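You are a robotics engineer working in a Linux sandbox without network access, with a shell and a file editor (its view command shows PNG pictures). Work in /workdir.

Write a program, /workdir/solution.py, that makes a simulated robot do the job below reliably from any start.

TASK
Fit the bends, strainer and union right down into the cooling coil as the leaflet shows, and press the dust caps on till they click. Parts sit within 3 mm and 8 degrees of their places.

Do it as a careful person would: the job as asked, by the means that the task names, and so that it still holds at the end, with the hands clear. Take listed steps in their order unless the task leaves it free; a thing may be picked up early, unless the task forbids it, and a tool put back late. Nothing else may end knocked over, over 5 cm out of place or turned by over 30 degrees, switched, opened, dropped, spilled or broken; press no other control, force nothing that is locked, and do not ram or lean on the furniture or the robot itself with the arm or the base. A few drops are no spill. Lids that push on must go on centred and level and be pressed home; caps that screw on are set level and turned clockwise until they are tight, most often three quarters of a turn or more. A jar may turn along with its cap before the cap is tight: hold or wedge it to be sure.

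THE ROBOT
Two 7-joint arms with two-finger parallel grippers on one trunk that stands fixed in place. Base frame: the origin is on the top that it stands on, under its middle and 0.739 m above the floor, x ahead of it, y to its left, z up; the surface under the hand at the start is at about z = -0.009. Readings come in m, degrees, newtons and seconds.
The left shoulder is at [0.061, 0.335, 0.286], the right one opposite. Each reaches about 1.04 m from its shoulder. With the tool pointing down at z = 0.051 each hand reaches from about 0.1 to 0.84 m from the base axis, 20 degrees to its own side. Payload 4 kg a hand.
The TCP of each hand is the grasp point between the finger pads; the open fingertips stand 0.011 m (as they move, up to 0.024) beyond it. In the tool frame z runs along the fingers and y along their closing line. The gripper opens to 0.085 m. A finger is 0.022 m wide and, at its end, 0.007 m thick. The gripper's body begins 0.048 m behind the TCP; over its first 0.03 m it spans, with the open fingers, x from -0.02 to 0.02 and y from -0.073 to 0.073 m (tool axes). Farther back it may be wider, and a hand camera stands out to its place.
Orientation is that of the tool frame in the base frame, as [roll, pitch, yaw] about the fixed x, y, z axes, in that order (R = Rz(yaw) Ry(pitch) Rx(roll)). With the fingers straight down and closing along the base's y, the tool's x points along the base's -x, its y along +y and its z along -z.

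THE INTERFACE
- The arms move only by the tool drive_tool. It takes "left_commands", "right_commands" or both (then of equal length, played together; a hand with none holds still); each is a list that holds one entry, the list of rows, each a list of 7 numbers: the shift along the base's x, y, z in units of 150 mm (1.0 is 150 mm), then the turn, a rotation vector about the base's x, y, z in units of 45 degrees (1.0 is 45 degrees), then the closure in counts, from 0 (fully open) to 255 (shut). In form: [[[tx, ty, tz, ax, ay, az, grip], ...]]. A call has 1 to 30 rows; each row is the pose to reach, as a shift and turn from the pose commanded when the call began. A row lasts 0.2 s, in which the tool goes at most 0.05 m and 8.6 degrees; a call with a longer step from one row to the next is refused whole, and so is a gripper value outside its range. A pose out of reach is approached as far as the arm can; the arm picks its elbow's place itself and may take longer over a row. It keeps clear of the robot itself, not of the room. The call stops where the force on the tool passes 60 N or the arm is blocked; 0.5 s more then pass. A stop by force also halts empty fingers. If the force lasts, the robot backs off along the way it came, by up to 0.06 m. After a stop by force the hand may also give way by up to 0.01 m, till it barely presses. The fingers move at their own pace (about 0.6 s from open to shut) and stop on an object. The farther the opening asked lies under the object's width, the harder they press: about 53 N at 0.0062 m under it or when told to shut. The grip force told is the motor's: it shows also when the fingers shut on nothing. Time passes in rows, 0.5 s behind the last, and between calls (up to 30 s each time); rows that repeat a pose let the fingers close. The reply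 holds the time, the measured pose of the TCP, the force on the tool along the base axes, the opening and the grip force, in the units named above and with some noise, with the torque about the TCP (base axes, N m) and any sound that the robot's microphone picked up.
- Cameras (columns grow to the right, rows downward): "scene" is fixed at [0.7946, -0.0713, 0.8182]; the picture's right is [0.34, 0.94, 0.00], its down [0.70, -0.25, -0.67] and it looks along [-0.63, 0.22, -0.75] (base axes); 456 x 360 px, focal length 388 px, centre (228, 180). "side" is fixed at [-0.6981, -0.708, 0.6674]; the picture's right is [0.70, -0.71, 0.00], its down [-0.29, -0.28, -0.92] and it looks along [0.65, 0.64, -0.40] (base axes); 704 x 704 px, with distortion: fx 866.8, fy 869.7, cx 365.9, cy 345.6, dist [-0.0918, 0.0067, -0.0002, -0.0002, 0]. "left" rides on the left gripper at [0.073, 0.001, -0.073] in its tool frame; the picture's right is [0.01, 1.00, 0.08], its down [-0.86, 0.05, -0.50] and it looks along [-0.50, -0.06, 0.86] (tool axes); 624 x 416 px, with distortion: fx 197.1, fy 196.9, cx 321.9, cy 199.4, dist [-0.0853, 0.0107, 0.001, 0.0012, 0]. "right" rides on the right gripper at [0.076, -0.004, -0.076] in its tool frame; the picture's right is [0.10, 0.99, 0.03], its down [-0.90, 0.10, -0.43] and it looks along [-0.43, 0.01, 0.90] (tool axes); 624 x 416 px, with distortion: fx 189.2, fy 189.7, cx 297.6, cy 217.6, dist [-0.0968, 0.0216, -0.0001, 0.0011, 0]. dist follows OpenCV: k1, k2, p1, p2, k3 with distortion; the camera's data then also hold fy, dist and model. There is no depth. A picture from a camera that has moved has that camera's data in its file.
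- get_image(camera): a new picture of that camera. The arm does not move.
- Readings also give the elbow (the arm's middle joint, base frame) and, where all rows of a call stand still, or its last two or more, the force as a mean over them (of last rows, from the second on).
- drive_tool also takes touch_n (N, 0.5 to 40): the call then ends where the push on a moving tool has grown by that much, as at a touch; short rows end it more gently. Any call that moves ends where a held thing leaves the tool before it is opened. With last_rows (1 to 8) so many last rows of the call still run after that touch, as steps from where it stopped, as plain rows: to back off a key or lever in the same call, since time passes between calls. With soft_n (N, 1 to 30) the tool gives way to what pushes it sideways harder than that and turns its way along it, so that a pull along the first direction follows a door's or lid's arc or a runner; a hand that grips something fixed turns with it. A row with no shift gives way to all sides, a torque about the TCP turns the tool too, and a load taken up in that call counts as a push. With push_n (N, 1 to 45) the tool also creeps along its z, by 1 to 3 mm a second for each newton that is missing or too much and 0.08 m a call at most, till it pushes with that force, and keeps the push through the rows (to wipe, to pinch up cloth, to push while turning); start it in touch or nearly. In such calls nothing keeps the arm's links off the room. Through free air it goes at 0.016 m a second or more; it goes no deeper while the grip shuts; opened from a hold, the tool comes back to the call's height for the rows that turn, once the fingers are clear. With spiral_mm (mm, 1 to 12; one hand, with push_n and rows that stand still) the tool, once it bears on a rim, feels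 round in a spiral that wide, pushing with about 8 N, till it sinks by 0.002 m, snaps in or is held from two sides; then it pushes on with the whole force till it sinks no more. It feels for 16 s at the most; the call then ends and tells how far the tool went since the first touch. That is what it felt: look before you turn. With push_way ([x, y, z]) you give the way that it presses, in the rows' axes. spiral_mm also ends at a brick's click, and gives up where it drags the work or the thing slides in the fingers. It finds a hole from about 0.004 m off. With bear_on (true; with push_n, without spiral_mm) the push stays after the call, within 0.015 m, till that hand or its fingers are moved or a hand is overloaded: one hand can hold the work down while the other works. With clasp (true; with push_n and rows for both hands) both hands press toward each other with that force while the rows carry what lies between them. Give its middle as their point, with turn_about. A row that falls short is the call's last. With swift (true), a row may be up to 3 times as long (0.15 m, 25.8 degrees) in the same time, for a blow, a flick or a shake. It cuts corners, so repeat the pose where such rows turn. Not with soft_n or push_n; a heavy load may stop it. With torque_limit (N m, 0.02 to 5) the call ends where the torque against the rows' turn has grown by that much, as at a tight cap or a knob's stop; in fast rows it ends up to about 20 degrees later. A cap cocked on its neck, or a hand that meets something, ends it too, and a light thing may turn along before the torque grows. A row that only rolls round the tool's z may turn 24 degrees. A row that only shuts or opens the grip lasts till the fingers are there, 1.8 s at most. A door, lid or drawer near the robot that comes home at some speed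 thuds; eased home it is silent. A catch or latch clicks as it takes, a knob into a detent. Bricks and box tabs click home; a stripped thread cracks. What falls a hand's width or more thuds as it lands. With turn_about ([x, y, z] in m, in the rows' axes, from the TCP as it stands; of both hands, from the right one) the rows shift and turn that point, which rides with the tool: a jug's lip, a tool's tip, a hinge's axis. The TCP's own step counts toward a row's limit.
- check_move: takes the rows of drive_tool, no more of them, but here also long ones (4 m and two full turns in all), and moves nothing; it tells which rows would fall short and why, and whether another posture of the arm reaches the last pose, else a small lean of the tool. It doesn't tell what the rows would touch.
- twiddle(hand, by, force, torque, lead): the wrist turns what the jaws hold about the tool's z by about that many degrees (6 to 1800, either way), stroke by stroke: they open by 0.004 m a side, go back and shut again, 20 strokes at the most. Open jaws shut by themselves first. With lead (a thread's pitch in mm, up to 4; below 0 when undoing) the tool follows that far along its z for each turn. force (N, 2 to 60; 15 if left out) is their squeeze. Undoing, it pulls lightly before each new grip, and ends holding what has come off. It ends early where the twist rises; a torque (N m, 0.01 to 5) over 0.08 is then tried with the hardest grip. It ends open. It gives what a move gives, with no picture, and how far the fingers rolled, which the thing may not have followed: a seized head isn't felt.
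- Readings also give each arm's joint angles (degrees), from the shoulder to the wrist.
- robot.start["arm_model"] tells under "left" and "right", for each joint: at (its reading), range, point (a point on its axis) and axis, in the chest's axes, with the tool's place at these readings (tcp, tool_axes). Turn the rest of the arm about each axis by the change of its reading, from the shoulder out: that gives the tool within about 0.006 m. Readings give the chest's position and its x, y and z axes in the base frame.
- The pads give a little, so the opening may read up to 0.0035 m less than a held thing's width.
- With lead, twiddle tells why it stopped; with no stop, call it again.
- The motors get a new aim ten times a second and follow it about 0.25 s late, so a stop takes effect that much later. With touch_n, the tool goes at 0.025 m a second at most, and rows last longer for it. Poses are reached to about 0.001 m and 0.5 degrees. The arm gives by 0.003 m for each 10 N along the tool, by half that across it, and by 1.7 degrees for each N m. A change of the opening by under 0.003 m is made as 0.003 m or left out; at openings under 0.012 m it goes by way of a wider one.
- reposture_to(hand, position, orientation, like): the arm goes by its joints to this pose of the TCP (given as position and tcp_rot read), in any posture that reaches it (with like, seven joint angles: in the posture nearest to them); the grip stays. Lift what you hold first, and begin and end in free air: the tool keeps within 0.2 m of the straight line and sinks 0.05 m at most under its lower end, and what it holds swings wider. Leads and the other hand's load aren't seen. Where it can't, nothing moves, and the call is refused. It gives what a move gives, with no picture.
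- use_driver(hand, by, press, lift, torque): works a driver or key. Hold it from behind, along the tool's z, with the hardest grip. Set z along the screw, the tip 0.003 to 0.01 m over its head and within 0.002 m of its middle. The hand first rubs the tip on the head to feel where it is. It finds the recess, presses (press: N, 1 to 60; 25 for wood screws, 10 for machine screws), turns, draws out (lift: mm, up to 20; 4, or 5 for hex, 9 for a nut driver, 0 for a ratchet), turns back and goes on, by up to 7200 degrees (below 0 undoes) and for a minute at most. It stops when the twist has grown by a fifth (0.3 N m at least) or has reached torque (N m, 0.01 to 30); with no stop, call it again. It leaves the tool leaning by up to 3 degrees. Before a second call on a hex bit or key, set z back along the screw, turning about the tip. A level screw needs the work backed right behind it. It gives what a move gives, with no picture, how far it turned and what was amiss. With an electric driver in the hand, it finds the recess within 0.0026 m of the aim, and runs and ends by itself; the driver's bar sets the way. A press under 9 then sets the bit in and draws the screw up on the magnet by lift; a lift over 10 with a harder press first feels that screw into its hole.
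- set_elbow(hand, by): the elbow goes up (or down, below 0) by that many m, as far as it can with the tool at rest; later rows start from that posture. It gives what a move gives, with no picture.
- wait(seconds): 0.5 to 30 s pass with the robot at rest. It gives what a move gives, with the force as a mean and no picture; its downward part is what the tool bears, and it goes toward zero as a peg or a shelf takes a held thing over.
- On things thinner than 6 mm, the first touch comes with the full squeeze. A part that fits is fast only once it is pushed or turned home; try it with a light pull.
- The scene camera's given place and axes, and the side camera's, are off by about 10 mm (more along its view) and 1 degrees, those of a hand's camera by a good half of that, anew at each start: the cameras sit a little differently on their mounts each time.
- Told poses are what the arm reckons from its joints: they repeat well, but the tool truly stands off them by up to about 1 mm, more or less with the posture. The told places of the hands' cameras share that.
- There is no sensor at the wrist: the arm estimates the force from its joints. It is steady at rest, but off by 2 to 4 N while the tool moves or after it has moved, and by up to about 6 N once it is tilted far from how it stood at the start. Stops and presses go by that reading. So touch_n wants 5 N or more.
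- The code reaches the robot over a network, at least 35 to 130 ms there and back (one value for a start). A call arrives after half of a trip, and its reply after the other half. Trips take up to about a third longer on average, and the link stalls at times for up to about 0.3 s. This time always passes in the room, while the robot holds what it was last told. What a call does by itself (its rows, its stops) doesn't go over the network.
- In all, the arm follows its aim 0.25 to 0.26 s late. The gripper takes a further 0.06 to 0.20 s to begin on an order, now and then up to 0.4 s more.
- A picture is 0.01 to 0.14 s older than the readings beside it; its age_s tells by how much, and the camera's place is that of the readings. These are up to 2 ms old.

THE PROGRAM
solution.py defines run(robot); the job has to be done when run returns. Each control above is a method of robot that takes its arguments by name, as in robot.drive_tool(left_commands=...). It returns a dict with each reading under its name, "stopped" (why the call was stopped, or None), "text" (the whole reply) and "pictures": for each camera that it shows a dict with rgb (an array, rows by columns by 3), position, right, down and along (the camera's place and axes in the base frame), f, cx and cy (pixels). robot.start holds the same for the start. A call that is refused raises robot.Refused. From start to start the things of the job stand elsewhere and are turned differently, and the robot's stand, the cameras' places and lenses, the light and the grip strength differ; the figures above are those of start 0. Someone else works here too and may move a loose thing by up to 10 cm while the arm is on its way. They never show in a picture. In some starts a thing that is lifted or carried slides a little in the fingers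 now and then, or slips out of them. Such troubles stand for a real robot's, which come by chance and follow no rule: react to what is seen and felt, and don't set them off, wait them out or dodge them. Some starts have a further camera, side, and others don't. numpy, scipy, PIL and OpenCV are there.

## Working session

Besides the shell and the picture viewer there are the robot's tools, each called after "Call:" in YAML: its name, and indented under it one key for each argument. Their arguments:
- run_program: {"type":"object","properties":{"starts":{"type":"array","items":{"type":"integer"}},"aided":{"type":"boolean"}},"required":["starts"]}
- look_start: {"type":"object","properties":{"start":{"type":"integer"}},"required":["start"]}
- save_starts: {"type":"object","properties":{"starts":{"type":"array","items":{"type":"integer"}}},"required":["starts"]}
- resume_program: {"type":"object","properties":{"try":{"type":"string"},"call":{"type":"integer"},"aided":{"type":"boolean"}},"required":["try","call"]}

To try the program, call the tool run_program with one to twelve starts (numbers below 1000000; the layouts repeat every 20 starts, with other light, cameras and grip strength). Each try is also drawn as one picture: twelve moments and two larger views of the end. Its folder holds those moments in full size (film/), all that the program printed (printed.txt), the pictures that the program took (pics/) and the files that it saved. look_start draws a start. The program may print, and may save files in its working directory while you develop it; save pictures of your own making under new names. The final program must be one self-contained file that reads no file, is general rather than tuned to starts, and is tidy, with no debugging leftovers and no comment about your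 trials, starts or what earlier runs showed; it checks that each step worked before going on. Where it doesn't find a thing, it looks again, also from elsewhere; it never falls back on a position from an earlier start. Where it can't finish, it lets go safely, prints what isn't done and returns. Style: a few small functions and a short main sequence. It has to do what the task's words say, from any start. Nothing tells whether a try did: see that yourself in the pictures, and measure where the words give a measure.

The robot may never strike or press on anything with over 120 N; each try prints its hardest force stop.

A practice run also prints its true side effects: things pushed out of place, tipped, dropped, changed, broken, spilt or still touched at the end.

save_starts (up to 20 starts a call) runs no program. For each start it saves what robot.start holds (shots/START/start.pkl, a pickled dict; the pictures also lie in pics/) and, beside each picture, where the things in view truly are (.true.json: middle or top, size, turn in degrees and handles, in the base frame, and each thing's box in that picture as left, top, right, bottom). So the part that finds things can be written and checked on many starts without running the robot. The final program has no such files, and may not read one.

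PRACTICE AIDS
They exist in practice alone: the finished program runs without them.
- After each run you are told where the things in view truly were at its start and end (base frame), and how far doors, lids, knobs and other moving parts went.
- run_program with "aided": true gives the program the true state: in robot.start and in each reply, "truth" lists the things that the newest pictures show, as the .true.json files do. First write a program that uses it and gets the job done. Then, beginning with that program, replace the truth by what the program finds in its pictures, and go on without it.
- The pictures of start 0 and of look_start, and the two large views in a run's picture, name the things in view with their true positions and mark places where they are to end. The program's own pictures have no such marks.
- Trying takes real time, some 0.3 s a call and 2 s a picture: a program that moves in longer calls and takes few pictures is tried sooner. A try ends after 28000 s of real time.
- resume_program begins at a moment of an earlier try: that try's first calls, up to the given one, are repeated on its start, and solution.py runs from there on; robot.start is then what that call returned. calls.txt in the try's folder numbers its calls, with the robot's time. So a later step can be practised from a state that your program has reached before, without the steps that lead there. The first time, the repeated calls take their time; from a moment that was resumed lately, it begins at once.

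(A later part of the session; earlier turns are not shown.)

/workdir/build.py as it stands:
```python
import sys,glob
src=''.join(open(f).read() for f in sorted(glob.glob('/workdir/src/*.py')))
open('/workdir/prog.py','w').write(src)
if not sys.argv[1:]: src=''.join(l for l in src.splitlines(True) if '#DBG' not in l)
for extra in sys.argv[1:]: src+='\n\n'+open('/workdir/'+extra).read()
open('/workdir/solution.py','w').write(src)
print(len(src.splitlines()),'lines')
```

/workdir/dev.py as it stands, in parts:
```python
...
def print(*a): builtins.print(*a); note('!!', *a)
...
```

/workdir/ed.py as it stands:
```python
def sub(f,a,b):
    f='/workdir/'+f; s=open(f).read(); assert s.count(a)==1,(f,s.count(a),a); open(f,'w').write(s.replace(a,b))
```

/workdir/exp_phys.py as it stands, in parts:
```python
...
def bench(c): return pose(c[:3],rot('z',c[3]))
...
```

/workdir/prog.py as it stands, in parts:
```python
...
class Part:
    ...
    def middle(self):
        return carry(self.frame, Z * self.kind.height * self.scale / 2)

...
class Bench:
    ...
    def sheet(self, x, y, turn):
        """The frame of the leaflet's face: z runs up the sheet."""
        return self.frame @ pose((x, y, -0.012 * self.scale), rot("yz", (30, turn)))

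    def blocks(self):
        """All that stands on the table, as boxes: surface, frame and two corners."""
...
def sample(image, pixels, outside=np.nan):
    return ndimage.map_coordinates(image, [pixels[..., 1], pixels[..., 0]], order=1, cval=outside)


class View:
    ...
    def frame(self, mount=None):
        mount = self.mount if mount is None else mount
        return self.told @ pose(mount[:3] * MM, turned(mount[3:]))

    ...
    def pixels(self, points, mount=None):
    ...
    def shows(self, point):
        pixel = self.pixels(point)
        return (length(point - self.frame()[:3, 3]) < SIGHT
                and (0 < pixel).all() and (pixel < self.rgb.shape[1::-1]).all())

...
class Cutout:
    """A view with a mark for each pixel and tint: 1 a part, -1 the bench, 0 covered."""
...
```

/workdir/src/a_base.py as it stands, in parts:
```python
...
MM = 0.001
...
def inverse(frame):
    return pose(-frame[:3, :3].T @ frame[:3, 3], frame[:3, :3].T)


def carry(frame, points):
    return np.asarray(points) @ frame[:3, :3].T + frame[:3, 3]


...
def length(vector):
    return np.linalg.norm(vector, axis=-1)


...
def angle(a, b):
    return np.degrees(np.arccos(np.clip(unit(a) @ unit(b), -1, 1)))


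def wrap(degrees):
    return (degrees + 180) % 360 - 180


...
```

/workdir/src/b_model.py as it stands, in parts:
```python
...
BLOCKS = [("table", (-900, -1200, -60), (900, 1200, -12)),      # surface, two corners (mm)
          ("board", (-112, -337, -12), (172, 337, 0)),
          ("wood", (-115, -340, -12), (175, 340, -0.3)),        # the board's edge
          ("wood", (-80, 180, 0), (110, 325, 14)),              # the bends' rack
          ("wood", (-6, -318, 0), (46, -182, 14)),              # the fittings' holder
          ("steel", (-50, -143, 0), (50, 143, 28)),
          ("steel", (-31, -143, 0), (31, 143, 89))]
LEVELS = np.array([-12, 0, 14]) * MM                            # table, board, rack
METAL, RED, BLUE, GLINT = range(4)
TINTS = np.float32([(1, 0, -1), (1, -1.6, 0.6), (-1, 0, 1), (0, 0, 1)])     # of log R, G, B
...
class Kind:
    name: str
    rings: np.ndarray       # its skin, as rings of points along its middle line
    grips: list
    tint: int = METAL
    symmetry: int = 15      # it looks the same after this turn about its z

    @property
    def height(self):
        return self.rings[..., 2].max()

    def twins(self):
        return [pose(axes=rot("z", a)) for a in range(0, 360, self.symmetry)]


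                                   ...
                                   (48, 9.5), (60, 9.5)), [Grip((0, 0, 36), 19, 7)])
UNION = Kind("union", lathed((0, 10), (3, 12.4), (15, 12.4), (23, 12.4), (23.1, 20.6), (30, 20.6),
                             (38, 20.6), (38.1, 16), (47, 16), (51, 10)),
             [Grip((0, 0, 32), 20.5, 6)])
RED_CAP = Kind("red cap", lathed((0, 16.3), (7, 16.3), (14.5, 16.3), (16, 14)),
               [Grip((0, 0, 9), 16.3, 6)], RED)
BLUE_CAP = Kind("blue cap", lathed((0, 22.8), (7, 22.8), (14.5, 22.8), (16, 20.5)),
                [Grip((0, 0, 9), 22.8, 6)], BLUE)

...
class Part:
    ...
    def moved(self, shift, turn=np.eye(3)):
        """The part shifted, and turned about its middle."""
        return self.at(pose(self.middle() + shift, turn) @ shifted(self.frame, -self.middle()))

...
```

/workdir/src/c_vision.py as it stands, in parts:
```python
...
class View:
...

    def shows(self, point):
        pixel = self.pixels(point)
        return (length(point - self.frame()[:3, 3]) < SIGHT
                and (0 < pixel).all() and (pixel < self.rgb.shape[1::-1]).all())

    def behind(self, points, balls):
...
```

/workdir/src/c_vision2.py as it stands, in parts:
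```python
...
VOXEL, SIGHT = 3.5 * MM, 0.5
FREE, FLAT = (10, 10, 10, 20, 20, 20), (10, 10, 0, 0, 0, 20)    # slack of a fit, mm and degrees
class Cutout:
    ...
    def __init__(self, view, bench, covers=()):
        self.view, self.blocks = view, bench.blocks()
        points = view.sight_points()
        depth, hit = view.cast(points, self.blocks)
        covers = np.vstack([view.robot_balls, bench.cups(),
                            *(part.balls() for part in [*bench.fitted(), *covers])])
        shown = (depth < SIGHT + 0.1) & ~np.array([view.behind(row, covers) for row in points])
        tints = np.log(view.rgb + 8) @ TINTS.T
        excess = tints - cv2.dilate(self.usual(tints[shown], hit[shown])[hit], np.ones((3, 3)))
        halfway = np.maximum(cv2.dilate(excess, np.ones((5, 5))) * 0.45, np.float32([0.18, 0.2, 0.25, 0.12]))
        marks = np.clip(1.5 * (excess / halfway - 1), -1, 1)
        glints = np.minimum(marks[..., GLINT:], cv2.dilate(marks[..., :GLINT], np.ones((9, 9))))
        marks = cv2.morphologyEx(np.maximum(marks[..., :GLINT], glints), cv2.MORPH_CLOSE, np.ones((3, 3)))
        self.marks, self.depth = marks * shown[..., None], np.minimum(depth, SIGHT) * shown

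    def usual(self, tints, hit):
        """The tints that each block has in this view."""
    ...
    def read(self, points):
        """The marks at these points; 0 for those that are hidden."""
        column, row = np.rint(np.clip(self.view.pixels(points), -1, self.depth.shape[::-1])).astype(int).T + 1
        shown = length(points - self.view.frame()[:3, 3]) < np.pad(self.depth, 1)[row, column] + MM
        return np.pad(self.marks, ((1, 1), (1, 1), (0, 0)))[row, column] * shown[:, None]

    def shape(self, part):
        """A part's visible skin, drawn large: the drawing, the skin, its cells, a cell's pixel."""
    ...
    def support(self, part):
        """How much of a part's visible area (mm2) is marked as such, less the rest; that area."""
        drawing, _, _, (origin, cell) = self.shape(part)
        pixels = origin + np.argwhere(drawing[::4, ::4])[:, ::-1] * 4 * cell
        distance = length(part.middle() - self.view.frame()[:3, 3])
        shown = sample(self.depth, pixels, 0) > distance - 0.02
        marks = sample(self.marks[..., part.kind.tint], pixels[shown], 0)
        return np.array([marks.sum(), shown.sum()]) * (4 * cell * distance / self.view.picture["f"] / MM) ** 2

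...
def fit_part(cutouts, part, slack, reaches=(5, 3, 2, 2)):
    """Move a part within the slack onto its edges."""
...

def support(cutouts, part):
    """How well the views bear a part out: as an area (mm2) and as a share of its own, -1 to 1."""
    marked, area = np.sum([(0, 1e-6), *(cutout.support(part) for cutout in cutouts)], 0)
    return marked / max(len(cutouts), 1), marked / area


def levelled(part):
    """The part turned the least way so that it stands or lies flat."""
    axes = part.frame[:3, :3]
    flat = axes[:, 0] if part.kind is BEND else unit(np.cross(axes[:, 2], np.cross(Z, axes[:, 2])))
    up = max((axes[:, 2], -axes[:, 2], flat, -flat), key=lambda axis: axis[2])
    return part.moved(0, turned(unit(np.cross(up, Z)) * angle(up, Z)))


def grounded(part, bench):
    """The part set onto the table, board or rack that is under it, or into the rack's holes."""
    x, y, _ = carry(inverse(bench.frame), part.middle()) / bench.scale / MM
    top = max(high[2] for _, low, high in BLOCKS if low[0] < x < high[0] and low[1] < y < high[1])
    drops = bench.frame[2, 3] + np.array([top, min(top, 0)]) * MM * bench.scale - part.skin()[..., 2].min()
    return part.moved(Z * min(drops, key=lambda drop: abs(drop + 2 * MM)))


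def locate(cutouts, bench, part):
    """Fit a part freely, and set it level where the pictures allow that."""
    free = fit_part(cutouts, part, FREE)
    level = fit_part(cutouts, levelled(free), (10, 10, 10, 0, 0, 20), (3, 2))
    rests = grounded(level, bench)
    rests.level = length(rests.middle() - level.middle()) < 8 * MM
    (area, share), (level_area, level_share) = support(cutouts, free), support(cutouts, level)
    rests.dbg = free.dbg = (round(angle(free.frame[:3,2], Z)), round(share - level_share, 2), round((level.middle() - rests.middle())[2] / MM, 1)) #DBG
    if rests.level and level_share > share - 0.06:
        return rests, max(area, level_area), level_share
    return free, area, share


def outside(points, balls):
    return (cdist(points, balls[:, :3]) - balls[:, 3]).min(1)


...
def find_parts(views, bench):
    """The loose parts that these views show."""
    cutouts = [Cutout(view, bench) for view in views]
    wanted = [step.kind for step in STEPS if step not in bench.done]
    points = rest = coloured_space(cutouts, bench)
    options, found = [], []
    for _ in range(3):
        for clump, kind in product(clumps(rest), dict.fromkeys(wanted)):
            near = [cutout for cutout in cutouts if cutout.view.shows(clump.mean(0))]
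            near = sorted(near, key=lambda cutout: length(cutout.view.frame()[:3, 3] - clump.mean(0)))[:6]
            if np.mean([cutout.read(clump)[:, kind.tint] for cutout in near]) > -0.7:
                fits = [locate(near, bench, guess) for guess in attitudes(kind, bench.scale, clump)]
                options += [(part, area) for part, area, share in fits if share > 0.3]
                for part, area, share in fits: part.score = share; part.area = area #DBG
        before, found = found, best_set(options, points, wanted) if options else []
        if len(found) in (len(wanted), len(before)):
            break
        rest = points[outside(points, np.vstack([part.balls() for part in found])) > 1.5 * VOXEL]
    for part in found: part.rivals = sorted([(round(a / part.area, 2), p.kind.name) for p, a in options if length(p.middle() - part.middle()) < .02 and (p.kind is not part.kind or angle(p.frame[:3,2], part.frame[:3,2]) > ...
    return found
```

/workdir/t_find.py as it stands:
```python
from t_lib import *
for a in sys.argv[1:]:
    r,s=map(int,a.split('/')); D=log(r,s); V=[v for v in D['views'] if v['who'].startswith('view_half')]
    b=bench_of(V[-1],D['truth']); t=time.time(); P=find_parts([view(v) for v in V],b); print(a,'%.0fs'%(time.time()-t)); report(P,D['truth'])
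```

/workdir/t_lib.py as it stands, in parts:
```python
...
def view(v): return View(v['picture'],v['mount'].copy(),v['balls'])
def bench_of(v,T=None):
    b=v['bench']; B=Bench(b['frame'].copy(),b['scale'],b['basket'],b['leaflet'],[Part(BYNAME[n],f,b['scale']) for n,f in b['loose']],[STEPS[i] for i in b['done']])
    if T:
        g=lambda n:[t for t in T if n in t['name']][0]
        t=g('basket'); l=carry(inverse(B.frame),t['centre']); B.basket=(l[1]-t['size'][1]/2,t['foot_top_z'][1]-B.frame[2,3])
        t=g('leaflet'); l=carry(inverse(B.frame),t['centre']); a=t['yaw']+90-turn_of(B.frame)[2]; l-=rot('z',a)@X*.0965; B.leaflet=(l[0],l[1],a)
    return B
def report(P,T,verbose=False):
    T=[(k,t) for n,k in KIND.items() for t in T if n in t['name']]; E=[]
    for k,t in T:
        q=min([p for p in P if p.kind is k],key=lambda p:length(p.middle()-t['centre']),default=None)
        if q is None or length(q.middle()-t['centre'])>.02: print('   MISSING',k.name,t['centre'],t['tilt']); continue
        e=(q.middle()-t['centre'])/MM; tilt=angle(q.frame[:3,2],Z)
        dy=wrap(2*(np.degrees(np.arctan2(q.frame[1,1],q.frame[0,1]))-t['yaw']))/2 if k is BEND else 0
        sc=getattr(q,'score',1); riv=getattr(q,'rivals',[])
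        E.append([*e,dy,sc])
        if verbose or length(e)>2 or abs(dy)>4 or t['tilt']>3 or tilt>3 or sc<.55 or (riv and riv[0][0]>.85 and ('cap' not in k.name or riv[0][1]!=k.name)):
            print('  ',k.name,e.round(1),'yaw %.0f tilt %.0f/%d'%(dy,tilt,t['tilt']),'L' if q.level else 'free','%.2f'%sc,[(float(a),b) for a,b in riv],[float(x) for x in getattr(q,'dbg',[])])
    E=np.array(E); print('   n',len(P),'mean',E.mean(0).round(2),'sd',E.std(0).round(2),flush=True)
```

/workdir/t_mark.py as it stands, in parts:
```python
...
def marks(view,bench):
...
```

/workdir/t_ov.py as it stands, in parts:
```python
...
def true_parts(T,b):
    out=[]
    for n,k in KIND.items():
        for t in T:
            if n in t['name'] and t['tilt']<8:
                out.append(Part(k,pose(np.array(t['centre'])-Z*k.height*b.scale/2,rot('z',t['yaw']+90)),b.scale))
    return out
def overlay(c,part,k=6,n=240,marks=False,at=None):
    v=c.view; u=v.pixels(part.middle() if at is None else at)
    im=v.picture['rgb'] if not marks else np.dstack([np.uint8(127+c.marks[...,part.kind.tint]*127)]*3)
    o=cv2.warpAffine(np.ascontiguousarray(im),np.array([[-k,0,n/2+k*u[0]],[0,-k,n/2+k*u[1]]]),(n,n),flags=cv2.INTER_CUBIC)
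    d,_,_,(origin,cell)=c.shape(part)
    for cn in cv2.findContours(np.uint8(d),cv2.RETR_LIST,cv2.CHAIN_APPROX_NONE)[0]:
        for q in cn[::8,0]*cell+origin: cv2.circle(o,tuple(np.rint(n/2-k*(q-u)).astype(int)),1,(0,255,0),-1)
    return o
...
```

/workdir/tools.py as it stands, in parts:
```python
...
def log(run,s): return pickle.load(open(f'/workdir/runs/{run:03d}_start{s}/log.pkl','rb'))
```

View /workdir/v/a.png

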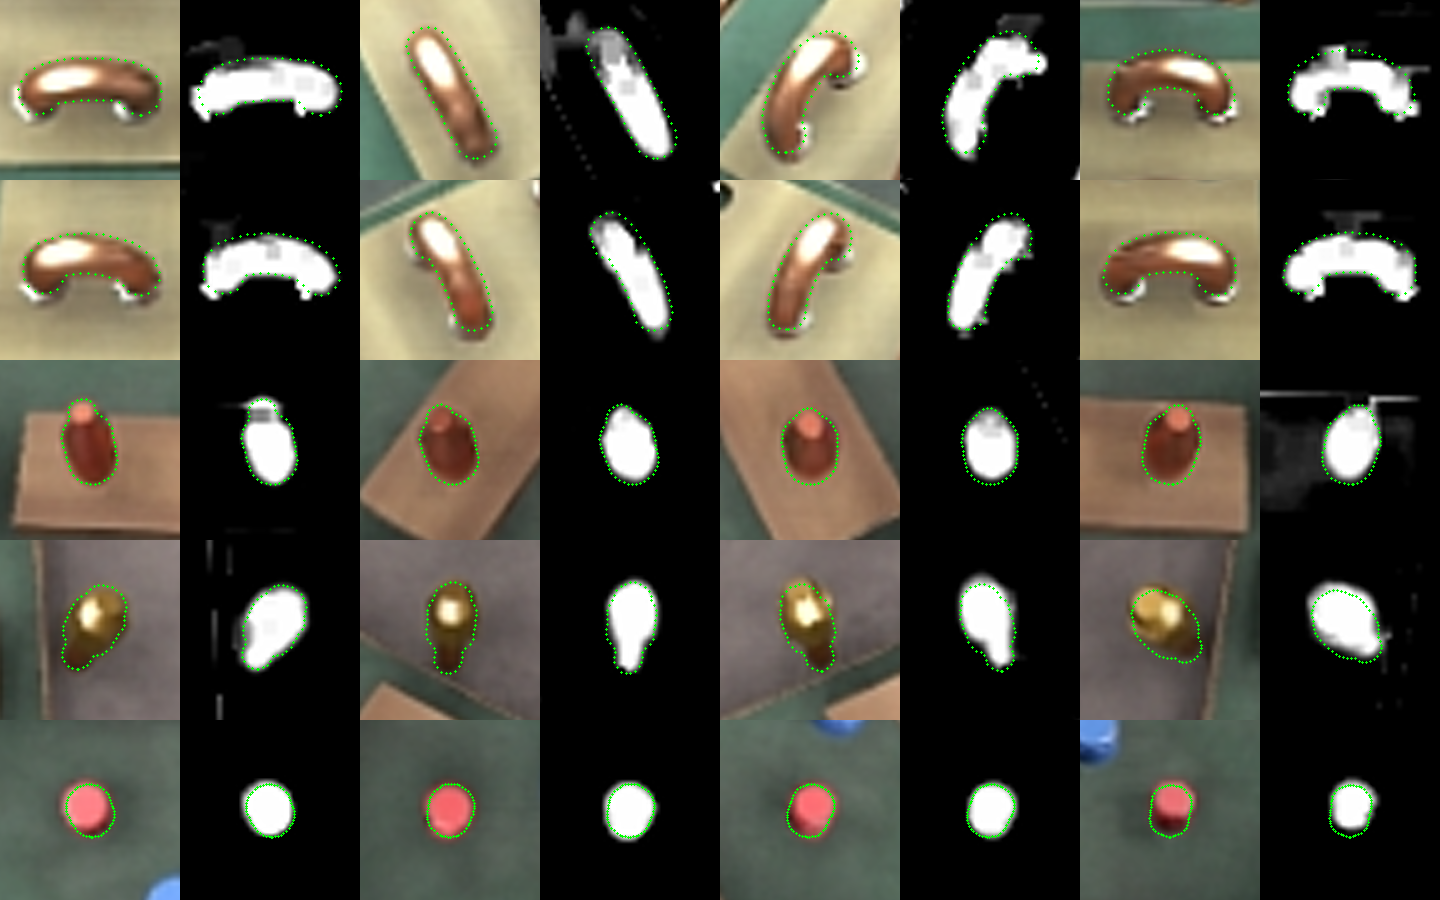

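```bash
cd /workdir && python3 - <<'E'
from ed import sub
s=open('src/c_vision2.py').read()
i=s.index('def support(cutouts'); j=s.index('def levelled')
s=s[:i]+'''def support(cutouts, part):
    """How well the views bear a part out: as an area (mm2) and as a share of its own, up to 1."""
    marked, area, *tints = np.sum([np.full(4, 1e-6), *(cutout.support(part) for cutout in cutouts)], 0)
    marked *= np.exp(-(wrap(np.degrees(np.arctan2(tints[RED], tints[METAL])) - part.kind.hue) / 40) ** 2)
    return marked / max(len(cutouts), 1), marked / (area + 1)


'''+s[j:]
i=s.index('def grounded'); j=s.index('def outside')
s=s[:i]+'''def grounded(part, bench):
    """The part set down on what is under it; an upright one may stand in a rack's holes."""
    skin = carry(inverse(bench.frame), part.skin()) / bench.scale / MM
    spots, drops = skin.mean(1)[:, :2], []
    for margin, holes in product((-3, 3), {False, angle(part.frame[:3, 2], Z) < 35}):
        tops = [np.where((abs(spots - np.add(low, high)[:2] / 2) < np.subtract(high, low)[:2] / 2 + margin).all(1),
                         high[2], -99) for surface, low, high in BLOCKS if not (holes and surface == "wood")]
        drops.append((np.max(tops, 0) - skin[..., 2].min(1)).max())
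    return part.moved(Z * min(drops, key=lambda drop: abs(drop + 2)) * MM * bench.scale)


def locate(cutouts, bench, guess):
    """Fit a part to the views, flat unless they clearly show it aslant; gives it and its support."""
    free = fit_part(cutouts, guess, FREE)
    level = fit_part(cutouts, levelled(free), (10, 10, 10, 0, 0, 20), (3,))
    free, level = (fit_part(cutouts, grounded(part, bench), FLAT, (3, 2)) for part in (free, level))
    level.level = True
    free.dbg = level.dbg = (round(angle(free.frame[:3,2], Z)), round(support(cutouts, free)[0] / support(cutouts, level)[0], 2)) #DBG
    return max(((part, *np.multiply(support(cutouts, part), 1 if part.level else 0.9)) for part in (free, level)),
               key=lambda option: option[1])


'''+s[j:]
open('src/c_vision2.py','w').write(s)
sub('src/c_vision2.py','''        return np.array([marks.sum(), shown.sum()]) * (4 * cell * distance / self.view.picture["f"] / MM) ** 2''',
'''        tints = [sample(self.tints[..., k], pixels[shown][marks > 0.9], 0).sum() for k in (METAL, RED)]
        return np.r_[marks.sum(), shown.sum(), tints] * (4 * cell * distance / self.view.picture["f"] / MM) ** 2''')
sub('src/c_vision2.py','''"""How much of a part's visible area (mm2) is marked as such, less the rest; that area."""''','''"""Sums over a part's visible area (mm2): of its marks, of 1, and of two tints."""''')
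sub('src/c_vision2.py','''        excess = tints - cv2.dilate(self.usual(tints[shown], hit[shown])[hit], np.ones((3, 3)))
''','''        usual = self.usual(tints[shown], hit[shown])
        self.tints, excess = tints - usual[0], tints - cv2.dilate(usual[hit], np.ones((3, 3)))
''')
sub('src/c_vision2.py','* 0.45, np','* 0.35, np')
sub('src/c_vision2.py','clump.mean(0)))[:6]','clump.mean(0)))[:9]')
sub('src/b_model.py','''    grips: list
    tint''','''    grips: list
    hue: float = 8          # degrees from the metal tint toward the red one
    tint''')
sub('src/b_model.py','20.5, 6)])','20.5, 6)], -12)')
sub('src/b_model.py','6)], RED)','6)], 47, RED)')
sub('src/b_model.py','6)], BLUE)','6)], -167, BLUE)')
sub('src/b_model.py','''LEVELS = np.array([-12, 0, 14]) * MM                            # table, board, rack
''','')
sub('t_find.py',"startswith('view_half')]","startswith(('view_half','calibrate'))]")
E
cat > tf.sh <<'E'
#!/bin/bash
export OMP_NUM_THREADS=1 OPENBLAS_NUM_THREADS=1
python3 build.py dev.py >/dev/null; echo "$@" | tr ' ' '\n' | xargs -P2 -I{} sh -c 'python3 t_find.py {} > /tmp/tf_$(echo {} | tr / _) 2>&1'
for a in "$@"; do cat /tmp/tf_$(echo $a | tr / _); done
E
chmod +x tf.sh; ./tf.sh 8/2 9/1 9/6 9/3 9/12 9/17
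```

```text
8/2 23s
   bend [ 2.   1.1 -0.2] yaw 2 tilt 0/0 L 0.63 [(0.76, 'bend'), (0.69, 'bend')] [3.0, 1.01]
   bend [ 0.6  0.7 -0.2] yaw 1 tilt 0/0 L 0.45 [] [57.0, -1.11]
   bend [ 0.1  0.  -0.2] yaw -0 tilt 0/0 L 0.46 [] [1.0, 0.98]
   bend [ 1.1 -0.6 -0.2] yaw 0 tilt 0/0 L 0.40 [] [10.0, 0.86]
   bend [ 0.8 -0.  -0.2] yaw 0 tilt 0/0 L 0.48 [] [51.0, -0.9]
   bend [ 1.7  0.5 -0.2] yaw -1 tilt 0/0 L 0.47 [(0.63, 'strainer')] [39.0, 0.59]
   strainer [-0.8 -0.3  0.3] yaw 0 tilt 0/0 L 0.64 [(0.92, 'union'), (0.78, 'union')] [0.0, 1.0]
   red cap [-0.4  1.4 -0.1] yaw 0 tilt 90/0 L 0.75 [(0.99, 'red cap'), (0.98, 'red cap')] [74.0, 1.0]
   n 11 mean [ 0.33  0.37 -0.09  0.02  0.61] sd [1.01 0.63 0.14 0.83 0.16]
9/1 22s
   bend [-0.6  0.7 -0.4] yaw -2 tilt 90/91 L 0.66 [(0.52, 'bend'), (0.33, 'strainer')] [93.0, 1.0]
   bend [ 0.2  0.3 -0.5] yaw 1 tilt 0/0 L 0.46 [] [42.0, -0.42]
   bend [-0.1  0.1 -0.5] yaw -0 tilt 0/0 L 0.54 [] [6.0, 0.88]
   bend [ 0.1  0.3 -0.5] yaw -1 tilt 0/0 L 0.48 [] [62.0, -0.78]
   bend [-0.4 -0.5 -0.5] yaw -0 tilt 0/0 L 0.50 [] [63.0, -0.6]
   bend [-0.5 -0.4 -0.5] yaw -0 tilt 0/0 L 0.52 [] [63.0, -0.6]
   bend [ 0.8  1.1 -0.4] yaw -2 tilt 90/91 L 0.72 [(0.67, 'bend'), (0.54, 'bend')] [90.0, 0.95]
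   n 11 mean [-0.33  0.17 -0.52 -0.45  0.64] sd [0.53 0.45 0.16 0.78 0.16]
9/6 28s
   bend [ 1.3  0.6 -0.7] yaw 0 tilt 90/91 L 0.83 [(0.61, 'bend')] [88.0, 1.0]
   red cap [ 0.8  1.3 -0. ] yaw 0 tilt 90/90 L 0.88 [(0.9, 'red cap'), (0.9, 'red cap')] [80.0, 1.02]
   n 11 mean [ 0.77  0.83 -0.6  -0.16  0.7 ] sd [0.44 0.49 0.28 0.47 0.11]
9/3 23s
   bend [ 0.2 -0.   0. ] yaw 2 tilt 20/22 free 0.59 [(0.81, 'bend'), (0.78, 'strainer')] [20.0, 1.22]
   bend [ 0.3  0.1 -0.4] yaw 2 tilt 0/0 L 0.54 [] [57.0, -0.61]
   union [-0.2  0.  -0.1] yaw 0 tilt 0/0 L 0.65 [(0.89, 'strainer')] [2.0, 1.01]
   red cap [-0.1 -0.3 -0.4] yaw 0 tilt 90/0 L 0.80 [(1.0, 'red cap'), (0.97, 'red cap')] [99.0, 1.02]
   n 11 mean [ 0.11  0.23 -0.42  0.73  0.66] sd [0.34 0.45 0.23 0.68 0.12]
9/12 29s
   bend [-0.1  0.8 -0.5] yaw 1 tilt 0/0 L 0.45 [] [46.0, -0.86]
   bend [-0.8  0.7 -0.5] yaw 1 tilt 0/0 L 0.39 [] [60.0, -0.23]
   bend [-0.1  0.2 -0.5] yaw 1 tilt 0/0 L 0.47 [] [55.0, -0.54]
   MISSING bend [0.254, 0.194, 0.027] 0
   bend [-1.   0.8 -0.5] yaw 0 tilt 0/0 L 0.42 [] [59.0, -0.79]
   bend [-0.8  0.7 -0.5] yaw 1 tilt 0/0 L 0.54 [] [9.0, 0.88]
   bend [-0.4  0.5 -6.6] yaw 1 tilt 0/23 L 0.52 [(0.64, 'bend'), (0.62, 'strainer')] [22.0, 1.07]
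   MISSING union [0.374, -0.262, 0.032] 0
   n 11 mean [-0.67  0.46 -1.16  0.47  0.57] sd [0.39 0.44 1.93 0.37 0.16]
9/17 31s
   bend [-1.3  1.  -1.1] yaw -1 tilt 90/91 L 0.83 [(0.51, 'bend'), (0.33, 'strainer')] [105.0, 0.9]
   MISSING bend [0.256, 0.284, 0.026] 0
   MISSING strainer [0.237, -0.114, 0.036] 0
   MISSING union [0.264, -0.14, 0.031] 0
   red cap [ 0.5  0.3 -0.5] yaw 0 tilt 90/0 L 0.92 [(0.99, 'red cap'), (0.98, 'red cap')] [65.0, 1.0]
   n 11 mean [-0.73  0.68 -0.6   0.08  0.75] sd [0.59 0.51 0.2  0.58 0.13]
```

```bash
cd /workdir && cat > t_ov2.py <<'E'
from t_ov import *
ims=[]
for a in sys.argv[1:]:
    r,s,*idx=map(int,a.split('/')); D=log(r,s); V=[v for v in D['views'] if v['who'].startswith(('view_half','calibrate'))]
    b=bench_of(V[-1],D['truth']); TP=true_parts(D['truth'],b); W=[view(v) for v in V]
    for i in idx:
        p=TP[i]; N=sorted([v for v in W if v.shows(p.middle())],key=lambda v:length(v.frame()[:3,3]-p.middle()))[:9]; C=[Cutout(v,b) for v in N]
        S=np.array([c.support(p) for c in C]); print(p.kind.name,p.middle(),(S[:,0]/(S[:,1]+1)).round(2),np.degrees(np.arctan2(S[:,3],S[:,2])).round(),[W.index(v) for v in N])
        C+=[C[-1]]*(9-len(C))
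        ims+=[overlay(c,p,3.5,150) for c in C]+[overlay(c,p,3.5,150,True) for c in C]
sheet(ims,9,'v/a.png')
E
python3 t_ov2.py 9/12/1/-3 9/17/-4/-3
```

```text
bend [0.208 0.19  0.027] [0.48 0.75 0.61 0.64 0.68 0.27 0.54 0.6  0.36] [23. 24. 23. 24. 23. 23. 24. 25. 22.] [3, 12, 17, 16, 18, 0, 15, 21, 1]
union [ 0.374 -0.262  0.032] [0.73 0.86 0.75 0.85 0.83 0.7  0.72 0.76 0.91] [ -7. -14.  -8.  -3. -10.  -5.  -7.  -8.  -7.] [8, 9, 7, 15, 10, 0, 6, 5, 11]
strainer [ 0.237 -0.114  0.036] [0.84 0.72 0.53 0.62 0.62 0.71 0.46 0.68 0.58] [ 5. -5.  5.  2.  5. -4. -0.  2.  2.] [0, 14, 7, 8, 6, 12, 9, 5, 10]
union [ 0.264 -0.14   0.031] [0.79 0.79 0.63 0.73 0.65 0.72 0.89 0.71 0.64] [-18. -14. -16. -17. -27. -19. -16. -15. -14.] [14, 0, 8, 7, 9, 10, 12, 6, 5]
```

View /workdir/v/a.png

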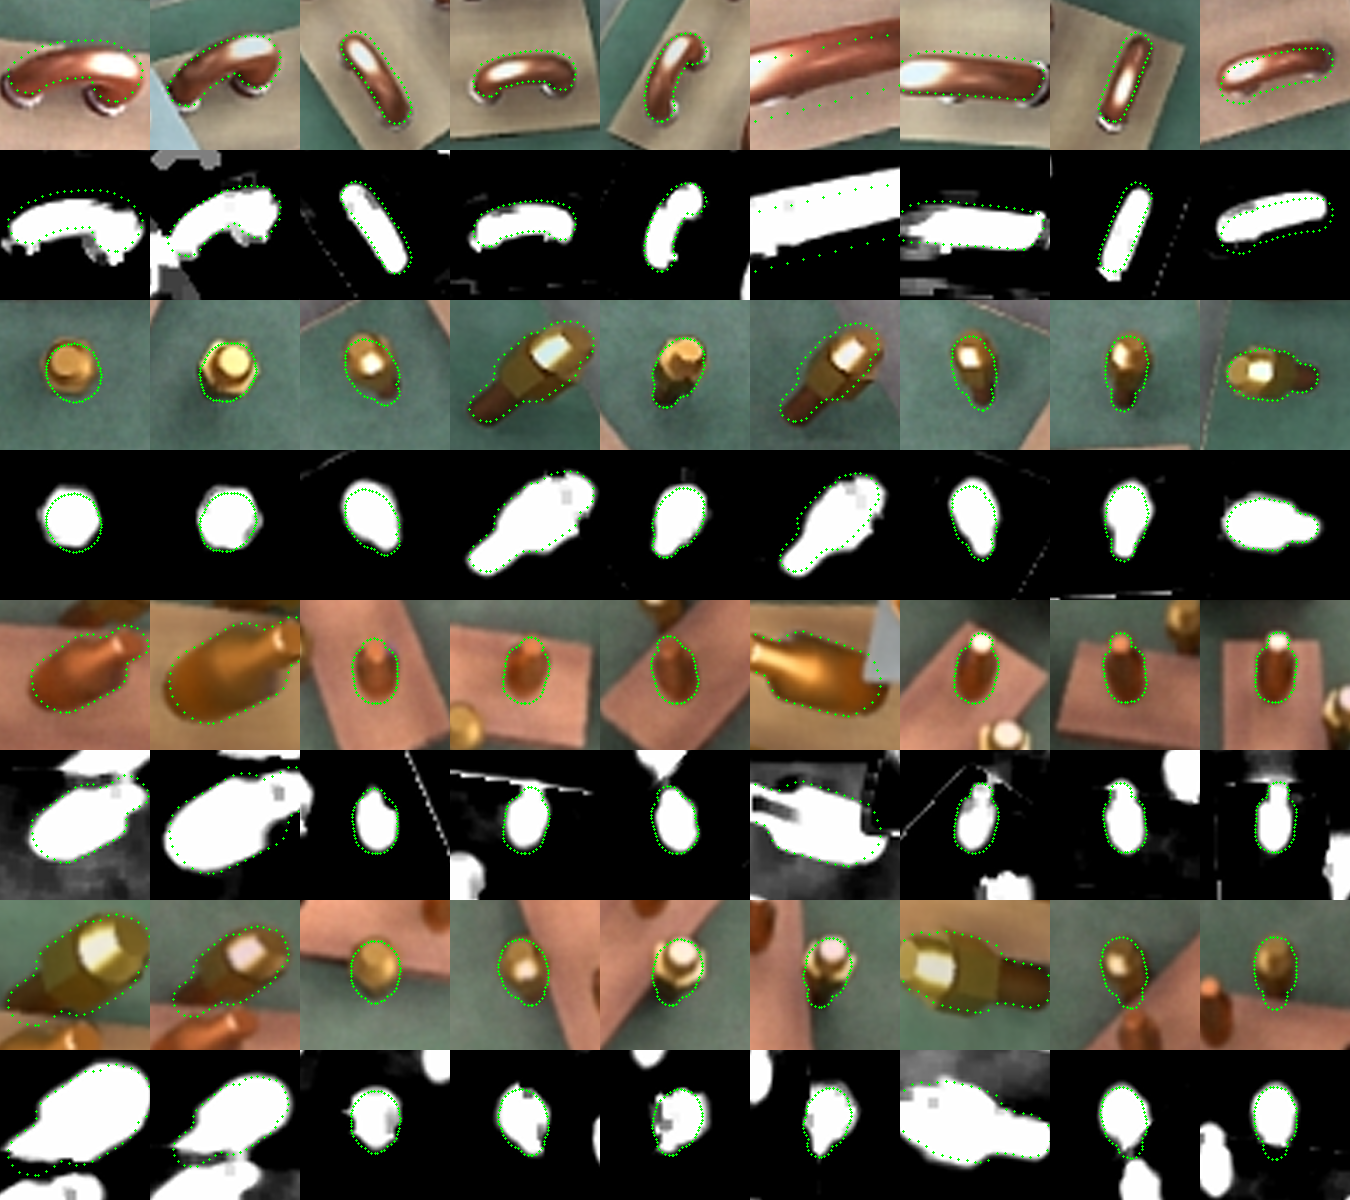

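```bash
cd /workdir && python3 - <<'E'
from ed import sub
sub('src/c_vision2.py','''* (4 * cell * distance / self.view.picture["f"] / MM) ** 2''','''* (4 * cell * self.view.pixel_size(part.middle()) / MM) ** 2''')
sub('src/c_vision.py','''    def shows(self, point):
        pixel = self.pixels(point)
        return (length(point - self.frame()[:3, 3]) < SIGHT
                and (0 < pixel).all() and (pixel < self.rgb.shape[1::-1]).all())
''','''    def pixel_size(self, point):
        local = carry(inverse(self.frame()), point)
        return np.sqrt(abs(local[2]) ** 3 / length(local)) / self.picture["f"]

    def shows(self, point):
        pixel, local = self.pixels(point), carry(inverse(self.frame()), point)
        return (length(local) < SIGHT and angle(local, Z) < 55
                and (0 < pixel).all() and (pixel < self.rgb.shape[1::-1]).all())
''')
sub('src/b_model.py','''(23.1, 20.6), (30, 20.6),
                             (38, 20.6)''','''(23.1, 22.5), (30, 22.5),
                             (38, 22.5)''')
sub('src/b_model.py','hue: float = 8 ','hue: float = 12')
sub('t_lib.py',"print('   MISSING',k.name,t['centre'],t['tilt']); continue","print('   MISSING',k.name,t['centre'],t['tilt'],[(p.kind.name,((p.middle()-t['centre'])/MM).round(),round(angle(p.frame[:3,2],Z)),'%.2f'%p.score,[(float(a),b) for a,b in p.rivals]) for p in P if length(p.middle()-t['centre'])<.03]); continue")
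sub('t_lib.py',"sc<.55","sc<.45")
E
./tf.sh 8/2 9/1 9/6 9/3 9/12 9/17 8/8 9/4 9/5 9/11 9/14 9/16 9/19
```

```text
8/2 24s
   bend [ 2.   1.1 -0.2] yaw 2 tilt 0/0 L 0.62 [(0.76, 'bend'), (0.71, 'bend')] [3.0, 1.01]
   bend [ 1.1 -0.6 -0.2] yaw 0 tilt 0/0 L 0.42 [] [10.0, 0.86]
   strainer [-0.8 -0.3  0.3] yaw 0 tilt 0/0 L 0.60 [(0.91, 'union')] [0.0, 1.0]
   red cap [-0.4  1.4 -0.1] yaw 0 tilt 90/0 L 0.71 [(0.98, 'red cap'), (0.98, 'red cap')] [74.0, 1.02]
   n 11 mean [ 0.26  0.32 -0.09  0.1   0.59] sd [1.03 0.65 0.14 0.77 0.14]
9/1 24s
   bend [-0.8  0.5 -0.4] yaw -2 tilt 90/91 L 0.72 [(0.45, 'bend'), (0.13, 'red cap')] [86.0, 0.96]
   bend [ 0.8  1.2 -0.4] yaw -2 tilt 90/91 L 0.86 [(0.56, 'bend'), (0.54, 'bend')] [90.0, 1.0]
   n 11 mean [-0.36  0.16 -0.52 -0.51  0.69] sd [0.54 0.44 0.16 0.88 0.14]
9/6 31s
   bend [ 1.3  0.6 -0.7] yaw 0 tilt 90/91 L 0.86 [(0.61, 'bend'), (0.26, 'strainer')] [88.0, 1.0]
   red cap [ 0.8  1.3 -0. ] yaw 0 tilt 90/90 L 0.86 [(0.92, 'red cap'), (0.9, 'red cap')] [80.0, 1.03]
   n 11 mean [ 0.76  0.84 -0.6  -0.15  0.7 ] sd [0.46 0.49 0.28 0.47 0.1 ]
9/3 26s
   bend [ 0.2 -0.   0. ] yaw 2 tilt 20/22 free 0.60 [(0.79, 'bend'), (0.71, 'strainer')] [20.0, 1.19]
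   MISSING union [0.313, -0.23, 0.035] 0 []
   n 11 mean [ 0.15  0.26 -0.46  0.82  0.69] sd [0.33 0.48 0.22 0.67 0.1 ]
9/12 30s
   bend [-0.1 -0.  -0.5] yaw -1 tilt 24/23 free 0.56 [(0.82, 'bend'), (0.67, 'strainer')] [24.0, 1.3]
   red cap [-0.7  1.2 -0.4] yaw 0 tilt 90/0 L 0.63 [(1.0, 'red cap'), (0.97, 'red cap')] [80.0, 1.03]
   n 11 mean [-0.64  0.32 -0.47  0.29  0.63] sd [0.39 0.67 0.12 0.45 0.09]
9/17 32s
   bend [-1.3  1.  -1.1] yaw -1 tilt 90/91 L 0.88 [(0.51, 'bend'), (0.3, 'strainer')] [105.0, 0.88]
   MISSING union [0.264, -0.14, 0.031] 0 []
   red cap [ 0.5  0.3 -0.5] yaw 0 tilt 90/0 L 0.91 [(0.99, 'red cap'), (0.97, 'red cap')] [65.0, 1.0]
   n 11 mean [-0.63  0.6  -0.65  0.06  0.76] sd [0.58 0.48 0.25 0.55 0.11]
8/8 36s
   MISSING strainer [0.299, -0.229, 0.031] 0 []
   MISSING union [0.319, -0.376, 0.016] 0 [('strainer', array([-1., -0.,  3.]), 0, '0.75', [(0.96, 'union')])]
   n 11 mean [-0.28 -0.22 -0.92  0.06  0.71] sd [0.72 0.6  0.42 0.49 0.13]
9/4 30s
   n 11 mean [ 0.04  0.22 -0.4   0.2   0.65] sd [0.55 0.67 0.19 0.41 0.12]
9/5 49s
   bend [ 1.1 -1.   0.1] yaw 2 tilt 0/0 L 0.31 [] [13.0, 0.76]
   MISSING bend [0.222, 0.211, 0.024] 0 []
   bend [ 1.5 -0.4  0.1] yaw 1 tilt 0/0 L 0.35 [] [8.0, 0.85]
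   MISSING bend [0.269, 0.213, 0.024] 0 []
   MISSING bend [0.312, 0.287, 0.024] 0 []
   MISSING bend [0.316, 0.216, 0.024] 0 []
   bend [ 2.5 -0.3  0.1] yaw 1 tilt 0/0 L 0.60 [(0.69, 'bend'), (0.68, 'bend')] [2.0, 1.01]
   union [-1.6 -1.2  0.1] yaw 0 tilt 0/0 L 0.70 [(0.63, 'strainer')] [1.0, 1.0]
   red cap [-0.2  0.6  1. ] yaw 0 tilt 90/0 L 0.82 [(0.99, 'red cap'), (0.98, 'red cap')] [86.0, 1.01]
   blue cap [-1.7  0.8  0.9] yaw 0 tilt 0/0 L 0.95 [(0.93, 'blue cap'), (0.93, 'blue cap')] [5.0, 1.01]
   n 8 mean [ 0.08 -0.41  0.46  0.62  0.63] sd [1.52 0.8  0.38 0.87 0.22]
9/11 33s
   bend [ 2.1 -0.8  0. ] yaw 1 tilt 0/0 L 0.64 [(0.69, 'bend'), (0.55, 'union')] [7.0, 1.04]
   strainer [-0.5 -1.   0. ] yaw 0 tilt 0/0 L 0.64 [(0.88, 'union')] [1.0, 1.0]
   union [-1.5 -2.6 -0.4] yaw 0 tilt 0/0 L 0.64 [(0.64, 'strainer')] [0.0, 1.0]
   n 11 mean [ 0.37 -0.8  -0.12  0.02  0.67] sd [1.06 0.76 0.27 0.31 0.12]
9/14 27s
   bend [ 1.5 -0.8 -1.1] yaw 1 tilt 0/0 L 0.65 [] [17.0, 0.77]
   bend [ 1.3  1.2 -1.1] yaw 0 tilt 0/0 L 0.79 [(0.61, 'bend'), (0.61, 'bend')] [2.0, 1.0]
   bend [ 1.8 -0.9 -1.1] yaw 1 tilt 0/0 L 0.68 [] [62.0, -0.35]
   bend [ 1.7 -1.  -1.1] yaw -1 tilt 0/0 L 0.79 [(0.71, 'bend'), (0.71, 'bend')] [2.0, 1.01]
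   MISSING union [0.297, -0.255, 0.024] 0 []
   n 11 mean [ 0.69 -0.64 -0.88 -0.03  0.74] sd [1.13 0.64 0.32 0.55 0.1 ]
9/16 25s
   bend [-0.2  0.3 -0. ] yaw 1 tilt 88/90 free 0.70 [(0.6, 'bend'), (0.54, 'union')] [88.0, 1.48]
   n 11 mean [-0.25 -0.11 -0.6   0.27  0.66] sd [0.34 0.41 0.25 0.52 0.12]
9/19 35s
   bend [-1.6  0.6  1.6] yaw -2 tilt 39/22 free 0.55 [(0.96, 'bend'), (0.51, 'strainer')] [39.0, 1.16]
   bend [ 0.4  2.1 -0.2] yaw -2 tilt 0/0 L 0.68 [(0.81, 'bend'), (0.7, 'strainer')] [37.0, 0.81]
   bend [-0.1  0.9 -0.2] yaw 1 tilt 0/0 L 0.44 [] [41.0, -0.8]
   MISSING union [0.307, -0.136, 0.033] 0 []
   n 11 mean [-0.36  0.23 -0.14  0.25  0.59] sd [0.67 0.77 0.59 1.24 0.15]
```

```bash
cd /workdir && python3 - <<'E'
from ed import sub
sub('t_lib.py',"    E=np.array(E); print(","""    for p in P:
        if min(length(p.middle()-t['centre']) for k,t in T if k is p.kind)>.02: print('   FALSE',p.kind.name,p.middle().round(3),round(angle(p.frame[:3,2],Z)),'%.2f'%p.score,round(p.area),[(float(a),b) for a,b in p.rivals])
    E=np.array(E); print(""")
sub('t_lib.py',"length(e)>2 or","length(e)>2.5 or")
sub('t_lib.py',"or t['tilt']>3 or tilt>3 or","or (abs(t['tilt']-tilt)>4 and 'cap' not in k.name) or")
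E
./tf.sh 9/3 8/8 9/14 9/19; python3 t_ov2.py 9/5/1 9/3/-3 8/8/-4
```

```text
9/3 25s
   MISSING union [0.313, -0.23, 0.035] 0 []
   FALSE union [0.261 0.078 0.048] 90 0.67 322 [(0.95, 'union'), (0.6, 'strainer')]
   n 11 mean [ 0.15  0.26 -0.46  0.82  0.69] sd [0.33 0.48 0.22 0.67 0.1 ]
8/8 36s
   MISSING strainer [0.299, -0.229, 0.031] 0 []
   MISSING union [0.319, -0.376, 0.016] 0 [('strainer', array([-1., -0.,  3.]), 0, '0.75', [(0.96, 'union')])]
   FALSE strainer [ 0.318 -0.376  0.019] 0 0.75 332 [(0.96, 'union')]
   FALSE union [ 0.495 -0.171  0.002] 90 0.57 322 [(0.91, 'union'), (0.9, 'union')]
   n 11 mean [-0.28 -0.22 -0.92  0.06  0.71] sd [0.72 0.6  0.42 0.49 0.13]
9/14 26s
   MISSING union [0.297, -0.255, 0.024] 0 []
   FALSE union [0.197 0.072 0.047] 90 0.70 342 [(0.86, 'union'), (0.85, 'union')]
   n 11 mean [ 0.69 -0.64 -0.88 -0.03  0.74] sd [1.13 0.64 0.32 0.55 0.1 ]
9/19 32s
   bend [-1.6  0.6  1.6] yaw -2 tilt 39/22 free 0.55 [(0.96, 'bend'), (0.51, 'strainer')] [39.0, 1.16]
   bend [-0.1  0.9 -0.2] yaw 1 tilt 0/0 L 0.44 [] [41.0, -0.8]
   MISSING union [0.307, -0.136, 0.033] 0 []
   FALSE union [0.239 0.137 0.045] 90 0.65 332 [(0.87, 'union'), (0.49, 'strainer')]
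   n 11 mean [-0.36  0.23 -0.14  0.25  0.59] sd [0.67 0.77 0.59 1.24 0.15]
bend [0.222 0.211 0.024] [ 0.21  0.28  0.08  0.13  0.13  0.28  0.31  0.33 -0.09] [23. 23. 22. 19. 29. 22. 21. 24. 24.] [12, 3, 16, 17, 21, 18, 1, 19, 20]
union [ 0.313 -0.23   0.035] [0.38 0.4  0.55 0.54 0.75 0.63 0.65 0.57 0.77] [-7. -6. -2. -5. -2.  1. -0. -0. -4.] [10, 9, 5, 8, 14, 0, 6, 7, 11]
strainer [ 0.299 -0.229  0.031] [0.72 0.76 0.7  0.62 0.7  0.63 0.71 0.69 0.6 ] [ 8. 10.  9. 10.  7.  8.  9. 10.  6.] [15, 0, 7, 6, 8, 12, 5, 3, 9]
```

View /workdir/v/a.png

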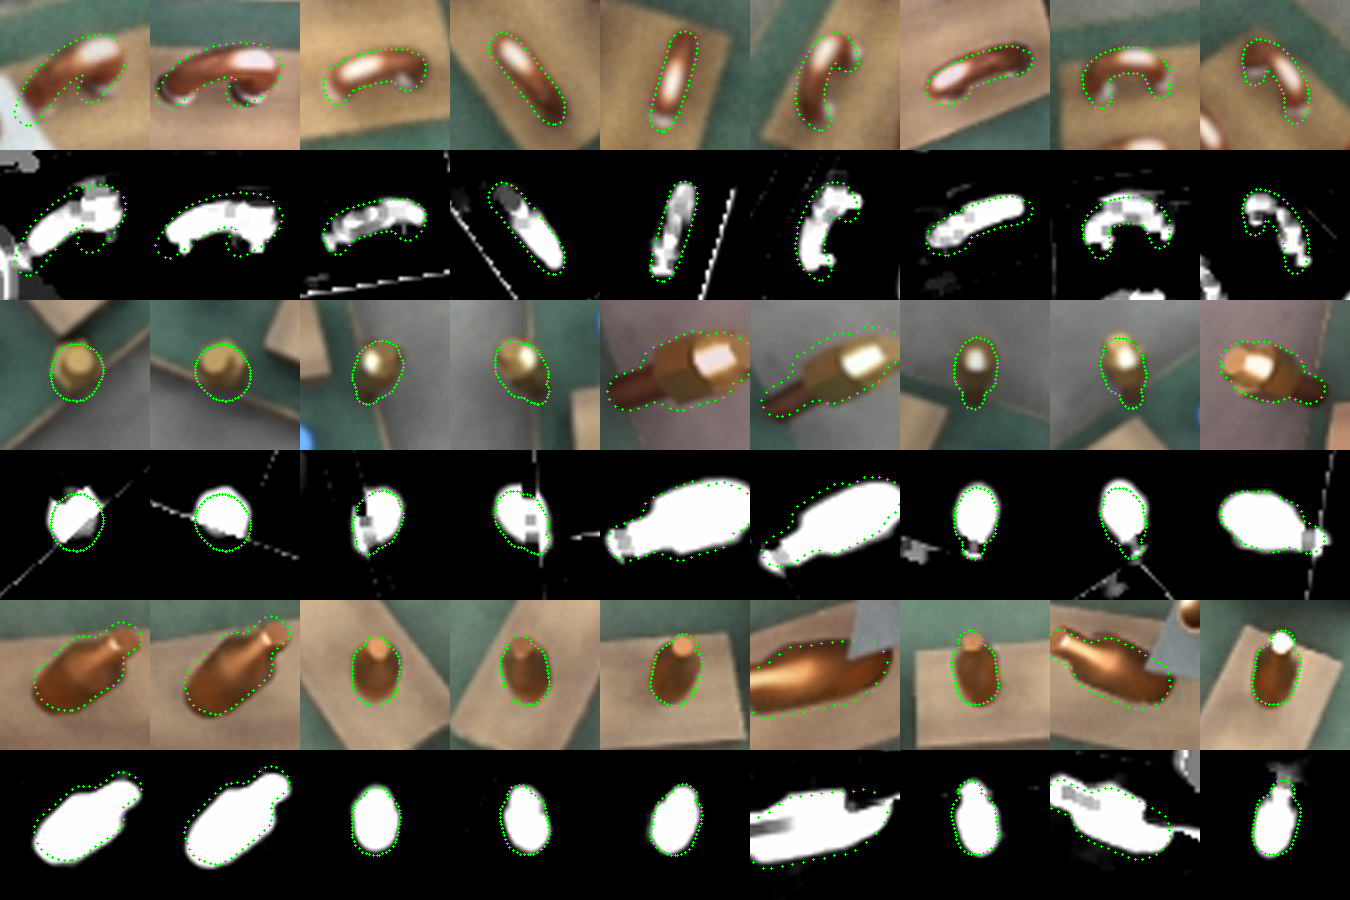

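```bash
cd /workdir && cat > t_bl.py <<'E'
from t_lib import *
def draw(im,v,frame,c,col):
    for k in range(3):
        for i,j in product((0,1),repeat=2):
            a=c[0].copy(); a[(k+1)%3]=c[i][(k+1)%3]; a[(k+2)%3]=c[j][(k+2)%3]; e=a.copy(); e[k]=c[1][k]
            for q in v.pixels(carry(frame,np.linspace(a,e,25))):
                if abs(q).max()<2000: cv2.circle(im,tuple(np.rint(q).astype(int)),1,col,-1)
ims=[]
for a in sys.argv[1:]:
    r,s,*idx=map(int,a.split('/')); D=log(r,s); V=[v for v in D['views'] if v['who'].startswith(('view_half','calibrate'))]
    b=bench_of(V[-1],D['truth'])
    for i in idx:
        v=view(V[i]); im=v.picture['rgb'].copy(); B=b.blocks()
        draw(im,v,*B[-3][1:],(255,0,0)); draw(im,v,B[-1][1],B[-1][2]*(0,1,1),(255,0,255)); ims.append(cv2.resize(im,(500,333),interpolation=cv2.INTER_AREA))
sheet(ims,3,'v/a.png')
E
python3 t_bl.py 9/3/16/18/20 9/14/17/19/21 9/19/1/4/9
```

```text
(no output)
```

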